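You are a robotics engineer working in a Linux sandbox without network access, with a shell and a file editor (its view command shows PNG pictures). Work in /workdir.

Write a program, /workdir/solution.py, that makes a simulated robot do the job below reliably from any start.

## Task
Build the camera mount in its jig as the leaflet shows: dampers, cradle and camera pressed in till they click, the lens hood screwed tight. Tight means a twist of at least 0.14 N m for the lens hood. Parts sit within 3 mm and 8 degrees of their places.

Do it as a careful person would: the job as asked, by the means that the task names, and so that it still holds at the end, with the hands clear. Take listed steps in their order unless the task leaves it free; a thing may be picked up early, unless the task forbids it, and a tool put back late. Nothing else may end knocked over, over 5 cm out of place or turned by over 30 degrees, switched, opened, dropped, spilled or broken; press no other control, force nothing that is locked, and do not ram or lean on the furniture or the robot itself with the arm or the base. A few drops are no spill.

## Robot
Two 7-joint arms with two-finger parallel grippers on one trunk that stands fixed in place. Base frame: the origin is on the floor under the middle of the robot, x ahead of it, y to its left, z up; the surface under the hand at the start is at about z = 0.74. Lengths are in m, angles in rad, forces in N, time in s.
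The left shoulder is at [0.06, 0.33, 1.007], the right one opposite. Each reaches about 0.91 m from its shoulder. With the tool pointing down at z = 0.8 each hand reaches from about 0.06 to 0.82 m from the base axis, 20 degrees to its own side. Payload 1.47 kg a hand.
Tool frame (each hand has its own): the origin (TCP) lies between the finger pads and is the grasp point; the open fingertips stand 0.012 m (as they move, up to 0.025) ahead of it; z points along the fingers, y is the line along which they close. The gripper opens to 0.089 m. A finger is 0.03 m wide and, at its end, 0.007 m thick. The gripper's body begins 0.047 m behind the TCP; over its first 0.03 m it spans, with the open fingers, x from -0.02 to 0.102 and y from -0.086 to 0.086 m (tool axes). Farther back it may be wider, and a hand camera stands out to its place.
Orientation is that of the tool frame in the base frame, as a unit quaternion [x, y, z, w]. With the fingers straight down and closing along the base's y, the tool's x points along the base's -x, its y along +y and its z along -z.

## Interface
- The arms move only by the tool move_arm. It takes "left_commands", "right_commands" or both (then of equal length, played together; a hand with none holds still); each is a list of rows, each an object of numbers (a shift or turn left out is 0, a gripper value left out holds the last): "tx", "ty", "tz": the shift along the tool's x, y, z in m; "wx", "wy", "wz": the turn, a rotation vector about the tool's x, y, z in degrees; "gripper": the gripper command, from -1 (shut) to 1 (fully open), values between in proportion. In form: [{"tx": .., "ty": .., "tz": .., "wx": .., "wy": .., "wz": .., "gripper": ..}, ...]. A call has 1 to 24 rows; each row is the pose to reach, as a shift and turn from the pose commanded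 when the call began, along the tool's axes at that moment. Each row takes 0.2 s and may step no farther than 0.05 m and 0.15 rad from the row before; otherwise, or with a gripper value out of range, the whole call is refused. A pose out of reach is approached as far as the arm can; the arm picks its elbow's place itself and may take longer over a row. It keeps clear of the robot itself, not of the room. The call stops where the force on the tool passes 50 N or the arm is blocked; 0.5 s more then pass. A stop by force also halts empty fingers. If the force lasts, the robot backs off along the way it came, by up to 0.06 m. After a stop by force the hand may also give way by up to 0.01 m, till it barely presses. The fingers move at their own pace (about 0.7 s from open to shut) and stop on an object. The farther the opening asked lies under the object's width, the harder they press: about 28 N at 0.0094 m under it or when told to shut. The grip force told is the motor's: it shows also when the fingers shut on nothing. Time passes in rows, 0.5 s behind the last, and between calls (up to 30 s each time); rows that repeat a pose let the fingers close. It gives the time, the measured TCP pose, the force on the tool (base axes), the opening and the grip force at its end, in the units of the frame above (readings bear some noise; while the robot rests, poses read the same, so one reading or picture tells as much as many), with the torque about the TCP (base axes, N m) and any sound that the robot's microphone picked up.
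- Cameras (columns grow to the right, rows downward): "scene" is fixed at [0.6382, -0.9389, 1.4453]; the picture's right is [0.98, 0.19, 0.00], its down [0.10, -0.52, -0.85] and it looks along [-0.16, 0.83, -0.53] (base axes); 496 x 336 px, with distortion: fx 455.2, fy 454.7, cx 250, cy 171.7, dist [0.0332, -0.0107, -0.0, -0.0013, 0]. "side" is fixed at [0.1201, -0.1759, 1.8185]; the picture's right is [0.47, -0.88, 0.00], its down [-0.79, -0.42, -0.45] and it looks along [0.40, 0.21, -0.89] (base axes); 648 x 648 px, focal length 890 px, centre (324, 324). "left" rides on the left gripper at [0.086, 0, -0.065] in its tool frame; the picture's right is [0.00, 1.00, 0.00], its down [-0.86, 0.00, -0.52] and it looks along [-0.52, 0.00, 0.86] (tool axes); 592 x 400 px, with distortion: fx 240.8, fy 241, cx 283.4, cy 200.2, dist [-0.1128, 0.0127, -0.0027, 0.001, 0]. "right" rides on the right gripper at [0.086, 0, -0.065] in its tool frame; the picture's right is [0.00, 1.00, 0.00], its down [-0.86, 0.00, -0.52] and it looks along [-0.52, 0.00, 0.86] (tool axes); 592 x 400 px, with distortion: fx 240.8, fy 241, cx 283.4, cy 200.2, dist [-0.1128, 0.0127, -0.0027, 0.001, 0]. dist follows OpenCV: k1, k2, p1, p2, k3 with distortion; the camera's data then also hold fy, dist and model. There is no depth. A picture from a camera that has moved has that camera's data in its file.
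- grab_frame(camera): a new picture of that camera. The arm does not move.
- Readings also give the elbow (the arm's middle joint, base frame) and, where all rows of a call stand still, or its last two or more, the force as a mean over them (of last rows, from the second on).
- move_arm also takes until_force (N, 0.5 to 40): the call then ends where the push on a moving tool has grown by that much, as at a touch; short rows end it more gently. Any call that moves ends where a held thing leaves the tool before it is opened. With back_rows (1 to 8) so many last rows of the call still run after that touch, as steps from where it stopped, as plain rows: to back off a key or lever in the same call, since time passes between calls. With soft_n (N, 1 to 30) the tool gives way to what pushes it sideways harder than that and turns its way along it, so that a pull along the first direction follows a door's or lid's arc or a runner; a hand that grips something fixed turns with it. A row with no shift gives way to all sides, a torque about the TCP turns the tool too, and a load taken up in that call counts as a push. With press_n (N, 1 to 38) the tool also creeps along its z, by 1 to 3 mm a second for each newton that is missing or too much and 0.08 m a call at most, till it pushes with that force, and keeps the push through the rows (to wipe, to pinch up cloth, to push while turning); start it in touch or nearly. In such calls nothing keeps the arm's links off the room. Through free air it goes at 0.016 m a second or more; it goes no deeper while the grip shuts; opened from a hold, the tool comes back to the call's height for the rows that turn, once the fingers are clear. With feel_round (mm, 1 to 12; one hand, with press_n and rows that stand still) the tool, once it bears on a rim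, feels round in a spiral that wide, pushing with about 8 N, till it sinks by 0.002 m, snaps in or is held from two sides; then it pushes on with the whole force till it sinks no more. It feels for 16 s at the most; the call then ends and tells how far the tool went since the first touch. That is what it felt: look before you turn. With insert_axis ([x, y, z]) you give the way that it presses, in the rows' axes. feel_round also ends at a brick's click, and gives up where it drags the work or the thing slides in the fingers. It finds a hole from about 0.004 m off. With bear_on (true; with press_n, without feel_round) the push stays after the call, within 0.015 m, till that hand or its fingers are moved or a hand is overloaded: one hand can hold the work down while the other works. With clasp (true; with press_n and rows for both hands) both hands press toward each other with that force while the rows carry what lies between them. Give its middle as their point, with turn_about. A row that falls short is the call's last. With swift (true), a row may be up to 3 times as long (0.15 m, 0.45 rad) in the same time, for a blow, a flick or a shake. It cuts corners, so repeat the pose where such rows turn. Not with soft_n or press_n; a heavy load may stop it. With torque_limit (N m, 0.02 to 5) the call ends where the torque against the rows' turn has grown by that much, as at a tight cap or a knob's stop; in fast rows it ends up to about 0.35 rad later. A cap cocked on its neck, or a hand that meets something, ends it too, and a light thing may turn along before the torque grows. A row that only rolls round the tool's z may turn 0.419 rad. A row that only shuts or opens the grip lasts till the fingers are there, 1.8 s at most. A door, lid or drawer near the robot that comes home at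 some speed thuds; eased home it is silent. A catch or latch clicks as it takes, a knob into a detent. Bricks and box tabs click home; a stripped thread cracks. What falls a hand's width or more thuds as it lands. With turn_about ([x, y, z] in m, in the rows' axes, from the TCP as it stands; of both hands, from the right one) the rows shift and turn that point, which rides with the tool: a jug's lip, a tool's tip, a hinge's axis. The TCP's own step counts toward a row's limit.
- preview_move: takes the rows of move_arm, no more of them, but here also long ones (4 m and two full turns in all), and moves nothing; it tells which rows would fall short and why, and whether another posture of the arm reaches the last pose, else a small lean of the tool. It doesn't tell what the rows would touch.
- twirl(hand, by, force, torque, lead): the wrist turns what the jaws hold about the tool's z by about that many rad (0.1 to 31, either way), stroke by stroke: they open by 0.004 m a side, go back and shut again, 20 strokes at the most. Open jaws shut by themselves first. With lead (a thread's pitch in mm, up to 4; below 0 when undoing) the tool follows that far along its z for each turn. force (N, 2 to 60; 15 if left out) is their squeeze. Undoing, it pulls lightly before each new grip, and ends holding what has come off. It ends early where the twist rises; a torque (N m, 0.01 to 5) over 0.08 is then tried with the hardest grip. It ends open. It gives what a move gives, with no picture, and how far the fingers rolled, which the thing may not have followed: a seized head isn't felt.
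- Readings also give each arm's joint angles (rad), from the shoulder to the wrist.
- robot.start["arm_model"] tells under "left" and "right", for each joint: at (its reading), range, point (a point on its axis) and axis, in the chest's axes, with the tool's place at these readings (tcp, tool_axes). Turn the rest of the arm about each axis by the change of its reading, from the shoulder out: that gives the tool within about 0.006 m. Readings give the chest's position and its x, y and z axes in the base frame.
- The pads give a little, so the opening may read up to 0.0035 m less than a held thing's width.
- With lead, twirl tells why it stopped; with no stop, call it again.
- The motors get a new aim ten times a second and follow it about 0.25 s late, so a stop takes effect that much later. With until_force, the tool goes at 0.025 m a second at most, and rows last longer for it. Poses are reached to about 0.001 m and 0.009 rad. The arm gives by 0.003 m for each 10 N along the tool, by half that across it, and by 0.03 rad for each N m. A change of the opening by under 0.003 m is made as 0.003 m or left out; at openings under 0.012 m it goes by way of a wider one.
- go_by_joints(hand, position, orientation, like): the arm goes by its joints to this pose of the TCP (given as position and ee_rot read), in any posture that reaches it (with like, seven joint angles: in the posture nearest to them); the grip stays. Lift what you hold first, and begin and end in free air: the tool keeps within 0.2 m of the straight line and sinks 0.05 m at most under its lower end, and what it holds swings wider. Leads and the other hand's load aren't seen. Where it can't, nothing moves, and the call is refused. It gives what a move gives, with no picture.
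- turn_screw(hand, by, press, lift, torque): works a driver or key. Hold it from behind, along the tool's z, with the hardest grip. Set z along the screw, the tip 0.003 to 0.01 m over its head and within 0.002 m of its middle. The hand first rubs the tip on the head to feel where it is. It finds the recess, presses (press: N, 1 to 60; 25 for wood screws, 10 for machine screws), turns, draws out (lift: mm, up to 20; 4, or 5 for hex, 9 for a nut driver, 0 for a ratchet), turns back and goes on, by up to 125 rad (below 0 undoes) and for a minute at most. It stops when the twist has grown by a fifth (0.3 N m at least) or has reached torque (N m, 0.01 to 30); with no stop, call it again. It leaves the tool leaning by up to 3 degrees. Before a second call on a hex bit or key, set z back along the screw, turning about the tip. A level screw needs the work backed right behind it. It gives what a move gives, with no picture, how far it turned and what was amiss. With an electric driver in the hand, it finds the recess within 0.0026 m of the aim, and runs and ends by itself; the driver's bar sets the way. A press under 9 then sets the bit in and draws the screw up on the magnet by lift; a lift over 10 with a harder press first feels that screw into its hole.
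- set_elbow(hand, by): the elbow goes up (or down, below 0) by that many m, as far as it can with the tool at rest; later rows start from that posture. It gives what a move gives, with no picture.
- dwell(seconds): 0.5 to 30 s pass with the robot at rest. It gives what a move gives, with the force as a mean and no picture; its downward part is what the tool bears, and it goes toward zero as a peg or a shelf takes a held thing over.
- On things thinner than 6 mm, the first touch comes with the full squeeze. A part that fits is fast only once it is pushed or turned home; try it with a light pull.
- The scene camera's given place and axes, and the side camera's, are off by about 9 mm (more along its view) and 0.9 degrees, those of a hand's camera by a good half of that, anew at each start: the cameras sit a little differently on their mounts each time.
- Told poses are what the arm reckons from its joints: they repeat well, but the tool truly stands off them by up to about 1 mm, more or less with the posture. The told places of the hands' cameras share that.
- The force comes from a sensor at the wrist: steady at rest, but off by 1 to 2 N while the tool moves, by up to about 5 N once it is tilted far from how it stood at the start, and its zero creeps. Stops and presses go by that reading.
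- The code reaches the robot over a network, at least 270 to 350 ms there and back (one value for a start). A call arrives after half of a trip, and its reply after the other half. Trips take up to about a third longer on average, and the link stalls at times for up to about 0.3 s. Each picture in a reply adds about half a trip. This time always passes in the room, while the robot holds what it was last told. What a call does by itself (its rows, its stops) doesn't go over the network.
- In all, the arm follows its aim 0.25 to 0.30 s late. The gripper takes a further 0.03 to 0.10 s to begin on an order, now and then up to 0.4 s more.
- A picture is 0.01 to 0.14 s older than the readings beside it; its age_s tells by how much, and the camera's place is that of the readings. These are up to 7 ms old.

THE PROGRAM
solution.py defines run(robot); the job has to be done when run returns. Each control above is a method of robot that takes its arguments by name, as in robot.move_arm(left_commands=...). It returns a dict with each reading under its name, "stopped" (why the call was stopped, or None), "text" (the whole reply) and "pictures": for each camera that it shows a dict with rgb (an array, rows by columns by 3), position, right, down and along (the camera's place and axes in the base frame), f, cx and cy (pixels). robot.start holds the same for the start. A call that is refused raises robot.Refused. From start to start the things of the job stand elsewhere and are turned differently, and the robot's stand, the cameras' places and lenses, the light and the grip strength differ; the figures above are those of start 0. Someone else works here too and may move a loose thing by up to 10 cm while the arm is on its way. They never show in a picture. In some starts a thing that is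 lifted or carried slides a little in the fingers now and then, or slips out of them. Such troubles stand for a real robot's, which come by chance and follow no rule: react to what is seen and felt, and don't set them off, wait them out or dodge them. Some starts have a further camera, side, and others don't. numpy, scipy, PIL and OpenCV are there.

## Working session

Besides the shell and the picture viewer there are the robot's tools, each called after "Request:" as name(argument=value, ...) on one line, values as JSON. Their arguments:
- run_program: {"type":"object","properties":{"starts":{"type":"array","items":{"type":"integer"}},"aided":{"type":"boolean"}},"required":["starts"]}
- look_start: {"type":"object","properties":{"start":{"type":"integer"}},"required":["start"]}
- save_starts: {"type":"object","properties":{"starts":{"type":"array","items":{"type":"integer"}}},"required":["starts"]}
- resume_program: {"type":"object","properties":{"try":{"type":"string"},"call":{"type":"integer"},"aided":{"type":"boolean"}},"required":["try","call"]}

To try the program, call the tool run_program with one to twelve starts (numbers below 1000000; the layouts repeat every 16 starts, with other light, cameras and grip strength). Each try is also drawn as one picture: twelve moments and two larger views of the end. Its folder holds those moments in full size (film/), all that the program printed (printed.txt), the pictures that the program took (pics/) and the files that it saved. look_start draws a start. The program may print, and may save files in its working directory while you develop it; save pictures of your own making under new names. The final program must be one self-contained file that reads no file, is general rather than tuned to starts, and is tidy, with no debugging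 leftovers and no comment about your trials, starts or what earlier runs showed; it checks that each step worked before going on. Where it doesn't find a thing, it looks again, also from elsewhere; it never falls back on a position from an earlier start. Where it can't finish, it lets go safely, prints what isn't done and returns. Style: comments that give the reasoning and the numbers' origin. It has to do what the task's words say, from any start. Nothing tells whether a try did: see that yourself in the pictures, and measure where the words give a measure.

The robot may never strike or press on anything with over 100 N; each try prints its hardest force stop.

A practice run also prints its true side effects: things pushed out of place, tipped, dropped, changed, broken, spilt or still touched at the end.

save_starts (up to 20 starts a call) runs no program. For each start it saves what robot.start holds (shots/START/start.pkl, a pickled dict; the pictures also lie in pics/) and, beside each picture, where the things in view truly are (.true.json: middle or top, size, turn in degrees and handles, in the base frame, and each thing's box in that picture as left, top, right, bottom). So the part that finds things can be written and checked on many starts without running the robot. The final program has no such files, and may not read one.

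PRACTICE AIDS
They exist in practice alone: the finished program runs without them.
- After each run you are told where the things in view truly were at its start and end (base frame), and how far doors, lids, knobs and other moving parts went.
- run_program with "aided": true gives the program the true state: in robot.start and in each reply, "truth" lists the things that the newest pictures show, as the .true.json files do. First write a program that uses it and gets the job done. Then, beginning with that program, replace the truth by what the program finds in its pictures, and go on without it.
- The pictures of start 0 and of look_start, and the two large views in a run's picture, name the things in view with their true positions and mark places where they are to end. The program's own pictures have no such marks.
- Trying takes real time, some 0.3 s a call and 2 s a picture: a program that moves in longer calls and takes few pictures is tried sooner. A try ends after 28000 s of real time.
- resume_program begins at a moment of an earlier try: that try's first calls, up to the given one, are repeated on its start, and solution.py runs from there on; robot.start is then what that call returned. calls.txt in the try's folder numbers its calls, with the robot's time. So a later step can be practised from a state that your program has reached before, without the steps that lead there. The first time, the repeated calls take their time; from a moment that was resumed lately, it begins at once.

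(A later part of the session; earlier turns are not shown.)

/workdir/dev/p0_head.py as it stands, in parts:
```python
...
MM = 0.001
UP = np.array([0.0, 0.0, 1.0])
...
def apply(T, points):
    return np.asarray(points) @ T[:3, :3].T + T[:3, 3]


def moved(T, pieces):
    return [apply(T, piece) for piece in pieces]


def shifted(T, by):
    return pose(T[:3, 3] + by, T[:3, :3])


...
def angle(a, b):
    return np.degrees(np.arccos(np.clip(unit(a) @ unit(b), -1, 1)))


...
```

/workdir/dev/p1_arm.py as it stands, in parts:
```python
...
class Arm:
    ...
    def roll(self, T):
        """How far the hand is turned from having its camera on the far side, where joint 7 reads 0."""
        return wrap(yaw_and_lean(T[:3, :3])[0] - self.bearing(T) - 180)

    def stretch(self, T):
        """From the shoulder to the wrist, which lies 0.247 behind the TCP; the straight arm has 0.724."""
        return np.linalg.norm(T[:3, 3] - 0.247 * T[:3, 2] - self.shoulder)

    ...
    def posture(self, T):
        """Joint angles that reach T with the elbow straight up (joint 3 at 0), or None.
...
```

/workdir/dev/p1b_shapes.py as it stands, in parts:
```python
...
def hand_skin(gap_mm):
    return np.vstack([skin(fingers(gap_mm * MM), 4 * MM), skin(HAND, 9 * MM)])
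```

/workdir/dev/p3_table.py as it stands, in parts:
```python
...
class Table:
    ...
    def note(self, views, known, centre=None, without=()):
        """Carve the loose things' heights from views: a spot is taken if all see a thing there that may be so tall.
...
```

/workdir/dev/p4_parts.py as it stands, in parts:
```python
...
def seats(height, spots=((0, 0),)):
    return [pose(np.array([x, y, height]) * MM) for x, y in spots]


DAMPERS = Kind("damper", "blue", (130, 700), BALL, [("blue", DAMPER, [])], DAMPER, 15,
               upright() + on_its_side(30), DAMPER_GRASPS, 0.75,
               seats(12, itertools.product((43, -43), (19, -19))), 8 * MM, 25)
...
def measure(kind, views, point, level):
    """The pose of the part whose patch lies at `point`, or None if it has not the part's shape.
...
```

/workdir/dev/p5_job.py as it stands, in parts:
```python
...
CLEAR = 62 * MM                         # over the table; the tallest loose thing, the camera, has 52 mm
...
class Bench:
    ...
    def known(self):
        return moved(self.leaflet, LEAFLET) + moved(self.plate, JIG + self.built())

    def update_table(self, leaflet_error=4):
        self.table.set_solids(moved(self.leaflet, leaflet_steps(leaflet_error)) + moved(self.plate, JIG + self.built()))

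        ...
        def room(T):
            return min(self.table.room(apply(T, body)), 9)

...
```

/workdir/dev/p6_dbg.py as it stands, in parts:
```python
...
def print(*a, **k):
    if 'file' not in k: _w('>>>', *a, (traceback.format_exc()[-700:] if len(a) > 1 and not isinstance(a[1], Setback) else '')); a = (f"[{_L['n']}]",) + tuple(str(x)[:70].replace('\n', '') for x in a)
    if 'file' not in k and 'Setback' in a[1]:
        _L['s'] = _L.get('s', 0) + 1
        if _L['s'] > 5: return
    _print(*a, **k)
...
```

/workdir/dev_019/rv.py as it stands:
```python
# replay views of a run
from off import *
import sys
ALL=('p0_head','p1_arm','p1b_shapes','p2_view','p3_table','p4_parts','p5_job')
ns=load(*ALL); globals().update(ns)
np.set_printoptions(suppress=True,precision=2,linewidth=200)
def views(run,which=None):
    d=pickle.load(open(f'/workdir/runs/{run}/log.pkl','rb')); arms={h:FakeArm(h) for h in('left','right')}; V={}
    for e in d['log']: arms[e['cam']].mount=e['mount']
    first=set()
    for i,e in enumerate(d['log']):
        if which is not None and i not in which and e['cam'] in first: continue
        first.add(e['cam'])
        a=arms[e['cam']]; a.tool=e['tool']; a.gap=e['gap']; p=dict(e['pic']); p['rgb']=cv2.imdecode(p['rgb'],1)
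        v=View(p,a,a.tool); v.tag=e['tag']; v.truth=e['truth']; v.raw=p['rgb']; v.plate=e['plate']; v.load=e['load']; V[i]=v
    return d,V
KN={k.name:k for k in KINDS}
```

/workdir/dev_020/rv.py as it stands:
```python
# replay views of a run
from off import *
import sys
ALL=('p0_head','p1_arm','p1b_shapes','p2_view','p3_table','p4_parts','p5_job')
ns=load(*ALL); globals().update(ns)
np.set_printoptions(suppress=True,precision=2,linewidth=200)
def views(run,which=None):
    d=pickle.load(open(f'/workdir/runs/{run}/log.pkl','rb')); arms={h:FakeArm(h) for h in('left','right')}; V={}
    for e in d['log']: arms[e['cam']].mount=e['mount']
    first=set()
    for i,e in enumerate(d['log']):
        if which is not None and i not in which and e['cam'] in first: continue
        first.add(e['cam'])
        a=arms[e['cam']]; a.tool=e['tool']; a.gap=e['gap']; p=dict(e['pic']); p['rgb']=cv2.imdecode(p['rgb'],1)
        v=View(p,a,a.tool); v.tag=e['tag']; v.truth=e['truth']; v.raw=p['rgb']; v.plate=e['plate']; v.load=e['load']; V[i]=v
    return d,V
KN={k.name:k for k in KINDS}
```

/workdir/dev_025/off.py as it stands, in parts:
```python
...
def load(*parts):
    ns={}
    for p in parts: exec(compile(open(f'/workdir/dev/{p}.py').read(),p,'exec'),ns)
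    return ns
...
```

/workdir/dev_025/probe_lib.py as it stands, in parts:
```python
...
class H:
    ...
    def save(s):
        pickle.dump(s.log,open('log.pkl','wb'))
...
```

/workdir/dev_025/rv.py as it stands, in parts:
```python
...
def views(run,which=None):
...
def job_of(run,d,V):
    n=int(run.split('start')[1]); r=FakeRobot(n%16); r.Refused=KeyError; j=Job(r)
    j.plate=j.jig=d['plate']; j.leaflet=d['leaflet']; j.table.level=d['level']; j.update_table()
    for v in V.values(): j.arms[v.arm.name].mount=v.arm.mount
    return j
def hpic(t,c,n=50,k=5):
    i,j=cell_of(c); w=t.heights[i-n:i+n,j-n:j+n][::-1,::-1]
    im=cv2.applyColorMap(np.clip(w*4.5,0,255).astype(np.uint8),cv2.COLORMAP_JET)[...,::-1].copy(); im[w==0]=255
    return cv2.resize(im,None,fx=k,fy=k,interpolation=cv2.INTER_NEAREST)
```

Request:
run_program(starts=[306,307,310,313,314,319,326,327,328,329,331,333], aided=true)

```text
start 306: the program ran to its end; ended at 1299 s after 658 calls; force stops 0; side effects: none; picture: runs/029_start306/film.png
truly, at the start (base frame, m): rubber damper middle [0.716, 0.241, 0.76], turned 75.0 degrees; rubber damper middle [0.724, 0.305, 0.76], turned 10.0 degrees; rubber damper middle [0.457, 0.084, 0.76], turned -9.0 degrees; rubber damper middle [0.703, -0.071, 0.76], turned -146.0 degrees; camera cradle middle [0.617, -0.188, 0.76], turned -148.0 degrees; mapping camera middle [0.843, -0.16, 0.766], turned -70.0 degrees; lens hood middle [0.528, -0.048, 0.749], turned 111.0 degrees; cradle rest middle [0.6, -0.15, 0.747], turned -90.0 degrees; hanger plate middle [0.63, 0.04, 0.764], turned -90.0 degrees; damper holder middle [0.615, 0.245, 0.747], turned -90.0 degrees
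truly, at the end (base frame, m): rubber damper middle [0.648, -0.003, 0.778], turned 84.0 degrees; rubber damper middle [0.65, 0.083, 0.778], turned -23.0 degrees; rubber damper middle [0.612, 0.083, 0.778], turned -11.0 degrees; rubber damper middle [0.61, -0.003, 0.778], turned -119.0 degrees; camera cradle middle [0.63, 0.04, 0.792], turned -91.0 degrees; mapping camera middle [0.63, 0.04, 0.814], turned -91.0 degrees; lens hood middle [0.63, 0.04, 0.844], turned -173.0 degrees
[64] Setback: the right arm was stopped (test drop damper)
[102] Setback: the right arm was stopped (test drop damper)
[293] Setback: the right arm was stopped (test drop cradle)
[343] Setback: the assembly is not in its jig
[376] Setback: the left arm was stopped (test drop cradle)
[658] The camera mount is built.
[658] sim 1299 s, cpu 80 s, 174 views

start 307: the program ran to its end; ended at 1356 s after 670 calls; force stops 0; side effects: none; picture: runs/029_start307/film.png
truly, at the start (base frame, m): rubber damper middle [0.667, 0.042, 0.76], turned -12.0 degrees; rubber damper middle [0.701, -0.109, 0.76], turned 90.0 degrees; rubber damper middle [0.558, 0.197, 0.76], turned 61.0 degrees; rubber damper middle [0.467, -0.041, 0.76], turned -52.0 degrees; camera cradle middle [0.543, -0.256, 0.76], turned -158.0 degrees; mapping camera middle [0.695, -0.176, 0.766], turned 28.0 degrees; lens hood middle [0.676, -0.269, 0.749], turned 30.0 degrees; damper holder middle [0.565, 0.095, 0.747], turned -90.0 degrees; hanger plate middle [0.58, -0.11, 0.764], turned -90.0 degrees; cradle rest middle [0.565, -0.287, 0.747], turned -85.0 degrees
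truly, at the end (base frame, m): rubber damper middle [0.6, -0.067, 0.778], turned -100.0 degrees; rubber damper middle [0.56, -0.153, 0.778], turned 84.0 degrees; rubber damper middle [0.598, -0.153, 0.778], turned -67.0 degrees; camera cradle middle [0.58, -0.11, 0.792], turned -91.0 degrees; mapping camera middle [0.58, -0.11, 0.814], turned -91.0 degrees; lens hood middle [0.58, -0.11, 0.844], turned 78.0 degrees
[61] Setback: the right arm was stopped (test drop damper)
[99] Setback: the left arm was stopped (test drop damper)
[151] Setback: the hands touched
[372] Setback: the right arm was stopped (test drop cradle)
[454] Setback: the right arm was stopped (test drop camera)
[670] The camera mount is built.
[670] sim 1356 s, cpu 92 s, 164 views

start 310: the program ran to its end; ended at 1348 s after 653 calls; force stops 0; side effects: none; picture: runs/029_start310/film.png
truly, at the start (base frame, m): rubber damper middle [0.653, 0.114, 0.76], turned -87.0 degrees; rubber damper middle [0.49, 0.066, 0.76], turned 98.0 degrees; rubber damper middle [0.468, -0.002, 0.76], turned -107.0 degrees; rubber damper middle [0.697, 0.168, 0.76], turned -37.0 degrees; camera cradle middle [0.523, -0.215, 0.76], turned -119.0 degrees; mapping camera middle [0.699, -0.093, 0.766], turned -78.0 degrees; lens hood middle [0.659, 0.245, 0.749], turned -28.0 degrees; damper holder middle [0.565, 0.195, 0.747], turned -90.0 degrees; hanger plate middle [0.58, -0.01, 0.764], turned -90.0 degrees; cradle rest middle [0.55, -0.2, 0.747], turned -90.0 degrees
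truly, at the end (base frame, m): rubber damper middle [0.6, 0.033, 0.778], turned -46.0 degrees; rubber damper middle [0.562, 0.033, 0.778], turned 108.0 degrees; rubber damper middle [0.598, -0.053, 0.778], turned -132.0 degrees; rubber damper middle [0.56, -0.053, 0.778], turned 135.0 degrees; camera cradle middle [0.58, -0.01, 0.792], turned -91.0 degrees; mapping camera middle [0.58, -0.01, 0.814], turned -91.0 degrees; lens hood middle [0.58, -0.01, 0.844], turned -60.0 degrees
[61] Setback: the right arm was stopped (test drop damper)
[98] Setback: the left arm was stopped (test drop damper)
[326] Setback: the right arm was stopped (test drop cradle)
[371] Setback: the left arm was stopped (test drop cradle)
[456] Setback: the right arm was stopped (test drop camera)
[653] The camera mount is built.
[653] sim 1348 s, cpu 88 s, 168 views

start 313: the program ran to its end; ended at 1498 s after 729 calls; force stops 0; side effects: none; picture: runs/029_start313/film.png
truly, at the start (base frame, m): rubber damper middle [0.604, -0.071, 0.76], turned -150.0 degrees; rubber damper middle [0.471, 0.097, 0.76], turned -6.0 degrees; rubber damper middle [0.686, 0.087, 0.76], turned -129.0 degrees; rubber damper middle [0.672, 0.13, 0.76], turned 136.0 degrees; camera cradle middle [0.443, -0.103, 0.747], turned 88.0 degrees; mapping camera middle [0.645, -0.247, 0.766], turned 151.0 degrees; lens hood middle [0.664, -0.098, 0.749], turned -68.0 degrees; hanger plate middle [0.58, 0.04, 0.764], turned -90.0 degrees; damper holder middle [0.565, 0.245, 0.747], turned -90.0 degrees; cradle rest middle [0.55, -0.15, 0.747], turned -90.0 degrees
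truly, at the end (base frame, m): rubber damper middle [0.598, -0.003, 0.778], turned -152.0 degrees; rubber damper middle [0.6, 0.083, 0.778], turned 10.0 degrees; rubber damper middle [0.56, -0.003, 0.778], turned -101.0 degrees; rubber damper middle [0.562, 0.083, 0.778], turned 126.0 degrees; camera cradle middle [0.58, 0.04, 0.792], turned 89.0 degrees; mapping camera middle [0.58, 0.04, 0.814], turned -91.0 degrees; lens hood middle [0.58, 0.04, 0.844], turned 170.0 degrees
[106] Setback: the left arm was stopped (test drop damper)
[142] Setback: the left arm was stopped (test drop damper)
[322] Setback: the right arm was stopped (test drop cradle)
[384] Setback: the right arm was stopped (test drop cradle)
[458] Setback: the right arm was stopped (test drop camera)
[729] The camera mount is built.
[729] sim 1498 s, cpu 92 s, 186 views

start 314: the program ran to its end; ended at 1380 s after 674 calls; force stops 0; side effects: none; picture: runs/029_start314/film.png
truly, at the start (base frame, m): rubber damper middle [0.44, 0.231, 0.76], turned -40.0 degrees; rubber damper middle [0.471, 0.074, 0.76], turned -103.0 degrees; rubber damper middle [0.437, 0.008, 0.76], turned 154.0 degrees; rubber damper middle [0.483, -0.08, 0.76], turned -59.0 degrees; camera cradle middle [0.553, -0.224, 0.757], turned -142.0 degrees; mapping camera middle [0.674, -0.311, 0.766], turned 149.0 degrees; lens hood middle [0.696, 0.147, 0.749], turned -144.0 degrees; cradle rest middle [0.566, -0.166, 0.747], turned -115.0 degrees; damper holder middle [0.565, 0.195, 0.747], turned -90.0 degrees; hanger plate middle [0.58, -0.01, 0.764], turned -90.0 degrees
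truly, at the end (base frame, m): rubber damper middle [0.598, -0.053, 0.778], turned -88.0 degrees; rubber damper middle [0.6, 0.033, 0.778], turned -90.0 degrees; rubber damper middle [0.562, 0.033, 0.778], turned 174.0 degrees; rubber damper middle [0.56, -0.053, 0.778], turned -93.0 degrees; camera cradle middle [0.58, -0.01, 0.792], turned -91.0 degrees; mapping camera middle [0.58, -0.01, 0.814], turned -91.0 degrees; lens hood middle [0.58, -0.01, 0.844], turned -148.0 degrees
[56] Setback: the left arm was stopped (test drop damper)
[95] Setback: the left arm was stopped (test drop damper)
[166] Setback: the left arm was stopped (stopped in row 3 (left hand): the held thing
[330] Setback: the right arm was stopped (test drop cradle)
[398] Setback: the right arm was stopped (test drop cradle)
[674] The camera mount is built.
[674] sim 1380 s, cpu 98 s, 179 views

start 319: the program ran to its end; ended at 1029 s after 529 calls; force stops 0; side effects: none; picture: runs/029_start319/film.png
truly, at the start (base frame, m): rubber damper middle [0.446, 0.12, 0.76], turned -3.0 degrees; rubber damper middle [0.653, 0.33, 0.76], turned 67.0 degrees; rubber damper middle [0.616, 0.156, 0.76], turned 136.0 degrees; rubber damper middle [0.454, 0.057, 0.76], turned 124.0 degrees; camera cradle middle [0.491, -0.225, 0.747], turned 77.0 degrees; mapping camera middle [0.733, 0.018, 0.766], turned 35.0 degrees; lens hood middle [0.724, 0.212, 0.749], turned 87.0 degrees; damper holder middle [0.615, 0.245, 0.747], turned -90.0 degrees; hanger plate middle [0.63, 0.04, 0.764], turned -90.0 degrees; cradle rest middle [0.6, -0.15, 0.747], turned -90.0 degrees
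truly, at the end (base frame, m): rubber damper middle [0.65, 0.083, 0.778], turned -5.0 degrees; rubber damper middle [0.612, 0.083, 0.778], turned 40.0 degrees; rubber damper middle [0.648, -0.003, 0.778], turned 72.0 degrees; rubber damper middle [0.61, -0.003, 0.778], turned 154.0 degrees; camera cradle middle [0.63, 0.04, 0.792], turned 89.0 degrees; mapping camera middle [0.63, 0.04, 0.814], turned 90.0 degrees; lens hood middle [0.63, 0.04, 0.844], turned 153.0 degrees
[55] Setback: the left arm was stopped (test drop damper)
[93] Setback: the left arm was stopped (test drop damper)
[269] Setback: the right arm was stopped (test drop cradle)
[354] Setback: the right arm was stopped (test drop camera)
[444] Setback: the left arm was stopped (test drop lens hood)
[529] The camera mount is built.
[529] sim 1029 s, cpu 63 s, 140 views

start 326: the program ran to its end; ended at 756 s after 400 calls; force stops 0; side effects: none; picture: runs/029_start326/film.png
truly, at the start (base frame, m): rubber damper middle [0.653, 0.114, 0.76], turned -87.0 degrees; rubber damper middle [0.49, 0.066, 0.76], turned 98.0 degrees; rubber damper middle [0.468, -0.002, 0.76], turned -107.0 degrees; rubber damper middle [0.697, 0.168, 0.76], turned -37.0 degrees; camera cradle middle [0.523, -0.215, 0.76], turned -119.0 degrees; mapping camera middle [0.699, -0.093, 0.766], turned -78.0 degrees; lens hood middle [0.659, 0.245, 0.749], turned -28.0 degrees; cradle rest middle [0.55, -0.2, 0.747], turned -90.0 degrees; damper holder middle [0.565, 0.195, 0.747], turned -90.0 degrees; hanger plate middle [0.58, -0.01, 0.764], turned -90.0 degrees
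truly, at the end (base frame, m): rubber damper middle [0.573, 0.019, 0.775], turned 118.0 degrees; rubber damper middle [0.599, 0.033, 0.778], turned 111.0 degrees; rubber damper middle [0.561, 0.033, 0.778], turned -93.0 degrees; rubber damper middle [0.599, -0.053, 0.778], turned -17.0 degrees; camera cradle middle [0.523, -0.215, 0.76], turned -119.0 degrees; mapping camera middle [0.699, -0.093, 0.766], turned -78.0 degrees; lens hood middle [0.659, 0.245, 0.749], turned -28.0 degrees
[95] Setback: the left arm was stopped (test drop damper)
[131] Setback: the left arm was stopped (test drop damper)
[224] Setback: no loose damper was where it had been seen
[239] Setback: no loose damper was where it had been seen
[254] Setback: no loose damper was where it had been seen
[400] Not done: 1 x damper not fitted; 1 x cradle not fitted; 1 x camera not
[400] sim 756 s, cpu 69 s, 132 views

start 327: the program ran to its end; ended at 1569 s after 741 calls; force stops 0; side effects: none; picture: runs/029_start327/film.png
truly, at the start (base frame, m): rubber damper middle [0.55, 0.105, 0.76], turned 72.0 degrees; rubber damper middle [0.508, 0.15, 0.76], turned 32.0 degrees; rubber damper middle [0.729, -0.101, 0.76], turned -68.0 degrees; rubber damper middle [0.559, 0.15, 0.76], turned -98.0 degrees; camera cradle middle [0.581, -0.157, 0.756], turned -36.0 degrees; mapping camera middle [0.777, -0.197, 0.766], turned -82.0 degrees; lens hood middle [0.675, 0.375, 0.749], turned -59.0 degrees; damper holder middle [0.665, 0.245, 0.747], turned -90.0 degrees; hanger plate middle [0.68, 0.04, 0.764], turned -90.0 degrees; cradle rest middle [0.633, -0.195, 0.747], turned -106.0 degrees
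truly, at the end (base frame, m): rubber damper middle [0.699, 0.083, 0.778], turned 82.0 degrees; rubber damper middle [0.699, -0.003, 0.778], turned 48.0 degrees; rubber damper middle [0.661, -0.003, 0.778], turned -134.0 degrees; rubber damper middle [0.661, 0.083, 0.778], turned -93.0 degrees; camera cradle middle [0.68, 0.04, 0.792], turned -90.0 degrees; mapping camera middle [0.73, -0.158, 0.766], turned 93.0 degrees; lens hood middle [0.675, 0.375, 0.749], turned -59.0 degrees
[59] Setback: the left arm was stopped (test drop damper)
[133] Setback: the right arm was stopped (test drop damper)
[311] Setback: the left arm was stopped (test drop cradle)
[353] Setback: the left arm was stopped (test drop cradle)
[452] Setback: the right arm was stopped (test drop camera)
[741] Not done: 1 x camera not fitted; 1 x lens hood not fitted; the lens ho
[741] sim 1569 s, cpu 187 s, 222 views

start 328: the program ran to its end; ended at 764 s after 402 calls; force stops 0; side effects: none; picture: runs/029_start328/film.png
truly, at the start (base frame, m): rubber damper middle [0.736, -0.131, 0.76], turned 73.0 degrees; rubber damper middle [0.73, -0.195, 0.76], turned -127.0 degrees; rubber damper middle [0.725, -0.085, 0.76], turned 39.0 degrees; rubber damper middle [0.749, -0.026, 0.76], turned 48.0 degrees; camera cradle middle [0.45, -0.124, 0.747], turned -151.0 degrees; mapping camera middle [0.702, -0.36, 0.766], turned 149.0 degrees; lens hood middle [0.494, 0.102, 0.749], turned -147.0 degrees; damper holder middle [0.615, 0.095, 0.747], turned -90.0 degrees; cradle rest middle [0.6, -0.3, 0.747], turned -90.0 degrees; hanger plate middle [0.63, -0.11, 0.764], turned -90.0 degrees
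truly, at the end (base frame, m): rubber damper middle [0.767, -0.145, 0.749], turned -144.0 degrees; rubber damper middle [0.611, -0.067, 0.778], turned 164.0 degrees; rubber damper middle [0.649, -0.153, 0.778], turned -8.0 degrees; rubber damper middle [0.611, -0.153, 0.778], turned 17.0 degrees; camera cradle middle [0.45, -0.124, 0.747], turned -151.0 degrees; mapping camera middle [0.702, -0.36, 0.766], turned 149.0 degrees; lens hood middle [0.494, 0.102, 0.749], turned -147.0 degrees
[64] Setback: the right arm was stopped (test drop damper)
[110] Setback: the right arm was stopped (stopped in row 13 (right hand): the held th
[172] Setback: the right arm was stopped (test drop damper)
[292] Setback: no hand can get at the damper
[333] Setback: no hand can get at the damper
[402] Not done: 1 x damper not fitted; 1 x cradle not fitted; 1 x camera not
[402] sim 764 s, cpu 83 s, 114 views

start 329: the program ran to its end; ended at 1495 s after 716 calls; force stops 0; side effects: none; picture: runs/029_start329/film.png
truly, at the start (base frame, m): rubber damper middle [0.604, -0.071, 0.76], turned -150.0 degrees; rubber damper middle [0.471, 0.097, 0.76], turned -6.0 degrees; rubber damper middle [0.686, 0.087, 0.76], turned -129.0 degrees; rubber damper middle [0.672, 0.13, 0.76], turned 136.0 degrees; camera cradle middle [0.443, -0.103, 0.747], turned 88.0 degrees; mapping camera middle [0.645, -0.247, 0.766], turned 151.0 degrees; lens hood middle [0.664, -0.098, 0.749], turned -68.0 degrees; cradle rest middle [0.55, -0.15, 0.747], turned -90.0 degrees; damper holder middle [0.565, 0.245, 0.747], turned -90.0 degrees; hanger plate middle [0.58, 0.04, 0.764], turned -90.0 degrees
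truly, at the end (base frame, m): rubber damper middle [0.598, -0.003, 0.778], turned -149.0 degrees; rubber damper middle [0.562, 0.083, 0.778], turned -12.0 degrees; rubber damper middle [0.56, -0.003, 0.778], turned -125.0 degrees; rubber damper middle [0.6, 0.083, 0.778], turned 115.0 degrees; camera cradle middle [0.58, 0.04, 0.792], turned 89.0 degrees; mapping camera middle [0.58, 0.04, 0.814], turned -91.0 degrees; lens hood middle [0.58, 0.04, 0.844], turned 115.0 degrees
[135] Setback: the left arm was stopped (test drop damper)
[204] Setback: the left arm was stopped (test drop damper)
[276] Setback: the right arm was stopped (stopped in row 3 (right hand): the held thi
[313] Setback: the right arm was stopped (test drop cradle)
[354] Setback: the right arm was stopped (test drop cradle)
[716] The camera mount is built.
[716] sim 1495 s, cpu 102 s, 186 views

start 331: the program ran to its end; ended at 1525 s after 775 calls; force stops 0; side effects: none; picture: runs/029_start331/film.png
truly, at the start (base frame, m): rubber damper middle [0.389, 0.09, 0.76], turned 135.0 degrees; rubber damper middle [0.692, 0.105, 0.76], turned -175.0 degrees; rubber damper middle [0.492, -0.065, 0.749], turned 79.0 degrees; rubber damper middle [0.744, -0.143, 0.76], turned -12.0 degrees; camera cradle middle [0.393, -0.169, 0.747], turned -82.0 degrees; mapping camera middle [0.693, -0.025, 0.766], turned 176.0 degrees; lens hood middle [0.408, -0.038, 0.749], turned -47.0 degrees; cradle rest middle [0.55, -0.25, 0.747], turned -90.0 degrees; damper holder middle [0.565, 0.145, 0.747], turned -90.0 degrees; hanger plate middle [0.58, -0.06, 0.764], turned -90.0 degrees
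truly, at the end (base frame, m): rubber damper middle [0.599, -0.103, 0.778], turned 169.0 degrees; rubber damper middle [0.561, -0.017, 0.778], turned 172.0 degrees; rubber damper middle [0.599, -0.017, 0.778], turned -105.0 degrees; rubber damper middle [0.561, -0.103, 0.778], turned -43.0 degrees; camera cradle middle [0.58, -0.06, 0.792], turned -90.0 degrees; mapping camera middle [0.714, -0.004, 0.768], turned 20.0 degrees; lens hood middle [0.408, -0.038, 0.749], turned -47.0 degrees
[74] Setback: the left arm was stopped (test drop damper)
[155] Setback: the right arm was stopped (test drop damper)
[385] Setback: the right arm was stopped (test drop cradle)
[423] Setback: the right arm was stopped (test drop cradle)
[526] Setback: the right arm was stopped (test drop camera)
[775] Not done: 1 x camera not fitted; 1 x lens hood not fitted; the lens ho
[775] sim 1525 s, cpu 172 s, 220 views

start 333: the program ran to its end; ended at 1263 s after 628 calls; force stops 0; side effects: none; picture: runs/029_start333/film.png
truly, at the start (base frame, m): rubber damper middle [0.69, 0.198, 0.76], turned -4.0 degrees; rubber damper middle [0.737, 0.011, 0.76], turned 64.0 degrees; rubber damper middle [0.674, 0.358, 0.76], turned -33.0 degrees; rubber damper middle [0.756, 0.139, 0.76], turned -135.0 degrees; camera cradle middle [0.496, 0.088, 0.747], turned -172.0 degrees; mapping camera middle [0.752, -0.061, 0.766], turned -106.0 degrees; lens hood middle [0.519, -0.031, 0.749], turned -127.0 degrees; damper holder middle [0.615, 0.245, 0.747], turned -90.0 degrees; cradle rest middle [0.6, -0.15, 0.747], turned -90.0 degrees; hanger plate middle [0.63, 0.04, 0.764], turned -90.0 degrees
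truly, at the end (base frame, m): rubber damper middle [0.65, 0.083, 0.778], turned 9.0 degrees; rubber damper middle [0.612, 0.083, 0.778], turned 57.0 degrees; rubber damper middle [0.61, -0.003, 0.778], turned -54.0 degrees; rubber damper middle [0.648, -0.003, 0.778], turned -78.0 degrees; camera cradle middle [0.63, 0.04, 0.792], turned 89.0 degrees; mapping camera middle [0.63, 0.04, 0.814], turned -91.0 degrees; lens hood middle [0.63, 0.04, 0.844], turned 31.0 degrees
[54] Setback: the left arm was stopped (test drop damper)
[144] Setback: the right arm was stopped (test drop damper)
[321] Setback: the left arm was stopped (test drop cradle)
[363] Setback: the right arm was stopped (test drop cradle)
[444] Setback: the right arm was stopped (test drop camera)
[628] The camera mount is built.
[628] sim 1263 s, cpu 81 s, 160 views
```

```bash
cd /workdir; f(){ echo == $1; grep -E "FOUND|PICK|SETDOWN|>>>|HANDOVER|STOCK|DROP" runs/029_start$1/trace.txt | awk -v n=$2 '{s=$0; sub(/^\[ */,"",s); if (s+0>=n) print}' | cut -c1-230 | head -$3; }; f 326 125 12; f 327 440 14; f 328 170 14; f 331 520 14; cat /tmp/v2.py
```

```text
== 326
[ 130  264.5] DROP damper 0 8
[ 131  265.9] >>> Setback: the left arm was stopped (test drop damper) 
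[ 147  290.8] STOCK level 739.7 {'damper': [[694.0, 166.0, 760.0], [568.0, 25.0, 779.0], [489.0, 66.0, 760.0]], 'cradle': [[523.0, -215.0, 760.0]], 'camera': [[697.0, -92.0, 782.0], [695.0, -91.0, 760.0]], 'lens hood': [[658.0, 24
[ 152  305.5] FOUND damper at [697.  166.5 760.9] tilt 0.0 ERR [0.  0.5 0.9] truetilt 0
[ 156  314.0] PICK left damper grasp 0 fit cost 3.9 roll -40 lean 0
[ 191  373.0] FOUND damper at [490.2  66.9 760.9] tilt 0.0 ERR [0.2 0.9 0.9] truetilt 0
[ 191  373.0] PICK left damper grasp 0 fit cost 3.5 roll 4 lean 0
[ 224  425.9] >>> Setback: no loose damper was where it had been seen 
[ 239  451.2] STOCK level 739.7 {'damper': [], 'cradle': [[523.0, -215.0, 760.0]], 'camera': [[698.0, -92.0, 783.0], [697.0, -91.0, 760.0]], 'lens hood': [[658.0, 244.0, 750.0]]}
[ 239  451.2] >>> Setback: no loose damper was where it had been seen 
[ 254  479.9] STOCK level 739.7 {'damper': [], 'cradle': [[524.0, -214.0, 761.0]], 'camera': [[698.0, -92.0, 784.0], [697.0, -87.0, 760.0]], 'lens hood': [[658.0, 244.0, 751.0]]}
[ 254  479.9] >>> Setback: no loose damper was where it had been seen 
== 327
[ 441  862.9] PICK right camera grasp 12 fit cost 10.0 roll -3 lean 10
[ 451  883.4] DROP camera 5 9
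[ 452  884.9] >>> Setback: the right arm was stopped (test drop camera) 
[ 471  921.2] STOCK level 740.1 {'damper': [], 'cradle': [], 'camera': [[730.0, -158.0, 760.0]], 'lens hood': [[675.0, 376.0, 749.0]]}
[ 475  930.6] >>> Setback: no loose camera was where it had been seen 
[ 492  971.2] STOCK level 740.1 {'damper': [], 'cradle': [], 'camera': [[636.0, 20.0, 797.0], [730.0, -158.0, 760.0]], 'lens hood': [[675.0, 375.0, 749.0]]}
[ 504 1009.9] >>> Setback: no loose camera was where it had been seen 
[ 522 1048.5] STOCK level 740.1 {'damper': [], 'cradle': [], 'camera': [[729.0, -158.0, 760.0]], 'lens hood': [[675.0, 375.0, 749.0]]}
[ 526 1057.1] >>> Setback: no loose camera was where it had been seen 
[ 543 1093.7] STOCK level 740.1 {'damper': [], 'cradle': [], 'camera': [[730.0, -159.0, 760.0]], 'lens hood': [[676.0, 376.0, 748.0]]}
[ 547 1101.8] >>> Setback: no loose camera was where it had been seen 
[ 565 1140.5] STOCK level 740.1 {'damper': [], 'cradle': [], 'camera': [[730.0, -158.0, 760.0]], 'lens hood': [[675.0, 375.0, 749.0]]}
[ 569 1149.8] >>> Setback: no loose camera was where it had been seen 
[ 586 1185.8] STOCK level 740.1 {'damper': [], 'cradle': [], 'camera': [[639.0, 26.0, 794.0], [730.0, -158.0, 760.0]], 'lens hood': [[675.0, 375.0, 750.0]]}
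== 328
[ 171  363.9] DROP damper 3 20
[ 172  365.1] >>> Setback: the right arm was stopped (test drop damper) 
[ 191  396.8] STOCK level 740.2 {'damper': [[724.0, -86.0, 763.0], [460.0, -59.0, 753.0], [766.0, -147.0, 754.0], [748.0, -28.0, 762.0]], 'cradle': [[450.0, -124.0, 747.0]], 'camera': [[701.0, -357.0, 788.0], [456.0, -113.0, 760.0
[ 195  405.3] FOUND damper at [725.9 -84.3 761.3] tilt 0.0 ERR [0.9 0.7 1.3] truetilt 0
[ 199  415.0] PICK right damper grasp 0 fit cost 5.8 roll 42 lean 0
[ 233  468.9] FOUND damper at [461.6 -58.2 749.9] tilt 90.0 ERR [0.6 0.8 0.9] truetilt 90
[ 233  468.9] PICK left damper grasp 7 pass cost 4.8 roll -0 lean 0
[ 247  504.5] HANDOVER
[ 292  585.6] FOUND damper at [ 766.7 -144.1  749.5] tilt 90.0 ERR [-0.3  0.9  0.5] truetilt 90
[ 292  585.6] >>> Setback: no hand can get at the damper 
[ 297  592.9] FOUND damper at [749.5 -25.4 761.7] tilt 0.0 ERR [0.5 0.6 1.7] truetilt 0
[ 301  599.3] PICK right damper grasp 1 fit cost 7.9 roll 7 lean 10
[ 333  649.4] FOUND damper at [ 766.6 -144.   749.6] tilt 90.0 ERR [-0.4  1.   0.6] truetilt 90
[ 333  649.4] >>> Setback: no hand can get at the damper 
== 331
[ 525  999.8] DROP camera 4 13
[ 526 1001.2] >>> Setback: the right arm was stopped (test drop camera) 
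[ 545 1031.3] STOCK level 740.7 {'damper': [], 'cradle': [], 'camera': [[708.0, -6.0, 761.0]], 'lens hood': [[406.0, -39.0, 756.0]]}
[ 549 1038.6] >>> Setback: no loose camera was where it had been seen 
[ 568 1078.0] STOCK level 740.7 {'damper': [], 'cradle': [], 'camera': [[709.0, -6.0, 761.0]], 'lens hood': [[406.0, -39.0, 757.0]]}
[ 572 1085.4] >>> Setback: no loose camera was where it had been seen 
[ 591 1126.6] STOCK level 740.7 {'damper': [], 'cradle': [], 'camera': [[709.0, -6.0, 761.0]], 'lens hood': [[407.0, -39.0, 756.0]]}
[ 595 1135.2] >>> Setback: no loose camera was where it had been seen 
[ 612 1174.5] STOCK level 740.7 {'damper': [], 'cradle': [], 'camera': [[707.0, -6.0, 761.0]], 'lens hood': [[406.0, -39.0, 756.0]]}
[ 616 1183.0] >>> Setback: no loose camera was where it had been seen 
[ 635 1223.4] STOCK level 740.7 {'damper': [], 'cradle': [], 'camera': [[708.0, -6.0, 761.0]], 'lens hood': [[407.0, -39.0, 757.0]]}
[ 639 1231.1] >>> Setback: no loose camera was where it had been seen 
[ 657 1270.3] STOCK level 740.7 {'damper': [], 'cradle': [], 'camera': [[709.0, -6.0, 761.0]], 'lens hood': [[407.0, -39.0, 757.0]]}
[ 661 1277.6] >>> Setback: no loose camera was where it had been seen 
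import sys; sys.path.insert(0,'/workdir/dev')
from rv import *
ims=[]
for run,i,c,half in eval(sys.argv[1]):
    d,V=views(run,[i]); v=V[i]; u=v.project(np.array(c))
    im=cv2.resize(cv2.getRectSubPix(v.raw,(2*half,2*half),tuple(map(float,u))),(330,330),interpolation=cv2.INTER_CUBIC)
    cv2.putText(im,f'{run[-3:]}:{i}',(5,15),0,.5,(255,255,0)); ims.append(im)
save(tile(ims,4))
```

```bash
cd /workdir; g(){ grep " view " runs/029_start$1/trace.txt | awk -v n=$2 -v m=$3 '{s=$0; sub(/^\[ */,"",s); if (s+0>=n && s+0<=m) print}' | cut -c1-70; }; g 326 215 226; g 327 470 476;  g 331 544 550; g 328 286 293; for s in 326 327 331 328; do python3 - <<E
import pickle
d=pickle.load(open('/workdir/runs/029_start$s/log.pkl','rb'))
for e in d['log'][::-1]:
    t=[(t['name'],t['centre'],t['tilt'],t['yaw']) for t in e['truth'] if t['tilt']]
    if t: print(t); break
E
done
```

```text
[ 222  423.4]    view 64 look_from<peek<inspect<insert<mount
[ 224  425.9]    view 65 look_from<peek<inspect<insert<mount
[ 471  921.2]    view 125 look_from<survey
[ 473  927.9]    view 126 look_from<peek<find<mount
[ 475  930.6]    view 127 look_from<peek<find<mount
[ 545 1031.3]    view 137 look_from<survey
[ 547 1036.3]    view 138 look_from<peek<find<mount
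[ 549 1038.6]    view 139 look_from<peek<find<mount
[ 286  577.6]    view 72 look_from<peek<inspect<insert<mount
[ 288  579.9]    view 73 look_from<peek<inspect<insert<mount
[ 290  583.2]    view 74 look_from<peek<find<mount
[ 292  585.6]    view 75 look_from<peek<find<mount
[('rubber damper', [0.573, 0.019, 0.775], 90, 118.0)]
[('mapping camera', [0.73, -0.158, 0.766], 180, 93.0)]
[('mapping camera', [0.714, -0.004, 0.768], 133, 20.0)]
[('rubber damper', [0.767, -0.145, 0.749], 90, -144.0)]
```

```bash
cd /workdir; python3 /tmp/v2.py "[('029_start326',64,(.573,.019,.775),80),('029_start326',65,(.573,.019,.775),80),('029_start327',126,(.73,-.158,.766),80),('029_start327',127,(.73,-.158,.766),80),('029_start331',138,(.714,-.004,.768),90),('029_start331',139,(.714,-.004,.768),90),('029_start328',74,(.767,-.145,.749),110),('029_start328',75,(.767,-.145,.749),110)]"
```

```text
(no output)
```

View /tmp/a.png

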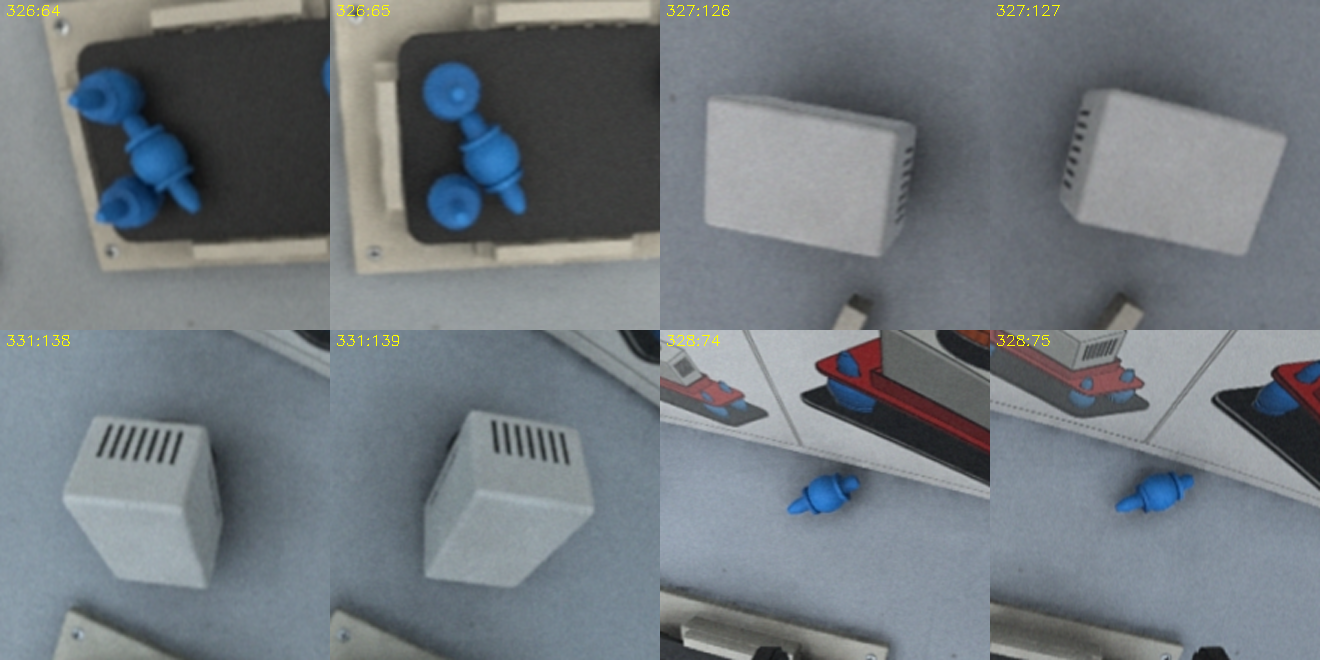

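```bash
cd /workdir/dev; cat > t19.py <<'E'
from rv import *
run='029_start328'; d,V=views(run,[74,75]); j=job_of(run,d,V); j.fitted=[(DAMPERS,s) for s in DAMPERS.seats[:3]]; j.update_table()
P=measure(DAMPERS,[V[74],V[75]],np.array([.767,-.145,.749]),d['level']); print(P[:3,3],P[:3,2],d['leaflet'][:3,3],d['leaflet'][:3,0])
j.table.loose=d['loose'].astype(np.float32); j.table.note([V[74],V[75]],j.known(),P[:3,3],moved(P,DAMPERS.solid))
save(hpic(j.table,P[:3,3],60,5))
a=j.arms['right']
for i,g in enumerate(DAMPERS.grasps):
    T=min((P@t@g.tool for t in DAMPERS.turns),key=lambda T:T[2,2])
    if T[2,2]<-.6:
        pts=apply(T,hand_skin(round(g.opening/MM)))
        print(i,g.use,'lean',round(angle(T[:3,2],-UP)),'roll',round(a.roll(T)),'stretch',round(a.stretch(T),3),'room',j.table.room(pts),'low',round((pts[:,2].min()-d['level'])*1e3,1),a.posture(T) is not None,a.posture(shifted(T,UP*CLEAR)) is not None)
E
python3 t19.py
```

```text
[ 0.77 -0.14  0.75] [-0.59  0.81 -0.  ] [ 0.79 -0.23  0.74] [1. 0. 0.]
7 pass lean 0 roll 112 stretch 0.735 room 0 low 3.7 False False
8 pass lean 0 roll 112 stretch 0.735 room 0 low 6.2 False False
9 pass lean 12 roll 113 stretch 0.758 room 0 low 0.7 False False
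10 pass lean 12 roll 112 stretch 0.716 room 0 low 4.6 True True
11 pass lean 25 roll 113 stretch 0.785 room 0 low -4.3 False False
12 pass lean 25 roll 112 stretch 0.7 room 0 low 3.7 True True
13 shift lean 0 roll 112 stretch 0.732 room 0 low 3.7 False False
14 shift lean 0 roll 112 stretch 0.732 room 0 low 6.2 False False
15 shift lean 12 roll 112 stretch 0.754 room 0 low 2.6 False False
16 shift lean 12 roll 111 stretch 0.713 room 0 low 2.6 True True
17 shift lean 25 roll 112 stretch 0.781 room 0 low -0.3 False False
18 shift lean 25 roll 111 stretch 0.698 room 0 low -0.3 True True
19 shift lean 0 roll 111 stretch 0.728 room 0 low 3.7 False False
20 shift lean 0 roll 111 stretch 0.728 room 0 low 6.2 False False
21 shift lean 12 roll 111 stretch 0.75 room 0 low 4.6 False False
22 shift lean 12 roll 111 stretch 0.71 room 0 low 0.7 True True
23 shift lean 25 roll 112 stretch 0.777 room 0 low 3.7 False False
24 shift lean 25 roll 110 stretch 0.696 room 0 low -4.3 True True
25 pass lean 0 roll -68 stretch 0.735 room 0 low 3.7 False False
26 pass lean 0 roll -68 stretch 0.735 room 0 low 6.2 False False
27 pass lean 12 roll -68 stretch 0.716 room 0 low 4.6 True True
28 pass lean 12 roll -67 stretch 0.758 room 0 low 0.7 False False
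29 pass lean 25 roll -68 stretch 0.7 room 0 low 3.7 True True
30 pass lean 25 roll -67 stretch 0.785 room 0 low -4.3 False False
31 shift lean 0 roll -68 stretch 0.732 room 0 low 3.7 False False
32 shift lean 0 roll -68 stretch 0.732 room 0 low 6.2 False False
33 shift lean 12 roll -69 stretch 0.713 room 0 low 2.6 True True
34 shift lean 12 roll -68 stretch 0.754 room 0 low 2.6 False False
35 shift lean 25 roll -69 stretch 0.698 room 0 low -0.3 True True
36 shift lean 25 roll -68 stretch 0.781 room 0 low -0.3 False False
37 shift lean 0 roll -69 stretch 0.728 room 0 low 3.7 False False
38 shift lean 0 roll -69 stretch 0.728 room 0 low 6.2 False False
39 shift lean 12 roll -69 stretch 0.71 room 0 low 0.7 True True
40 shift lean 12 roll -69 stretch 0.75 room 0 low 4.6 False False
41 shift lean 25 roll -70 stretch 0.696 room 0 low -4.3 True True
42 shift lean 25 roll -68 stretch 0.777 room 0 low 3.7 False False
43 shift lean 0 roll 22 stretch 0.731 room 0 low 4.9 False False
44 shift lean 0 roll 22 stretch 0.731 room 0 low 7.4 False False
45 shift lean 0 roll 22 stretch 0.722 room 0 low 4.9 False False
46 shift lean 0 roll 22 stretch 0.722 room 0 low 7.4 False False
47 shift lean 0 roll 21 stretch 0.74 room 0 low 4.9 False False
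48 shift lean 0 roll 21 stretch 0.74 room 0 low 7.4 False False
```

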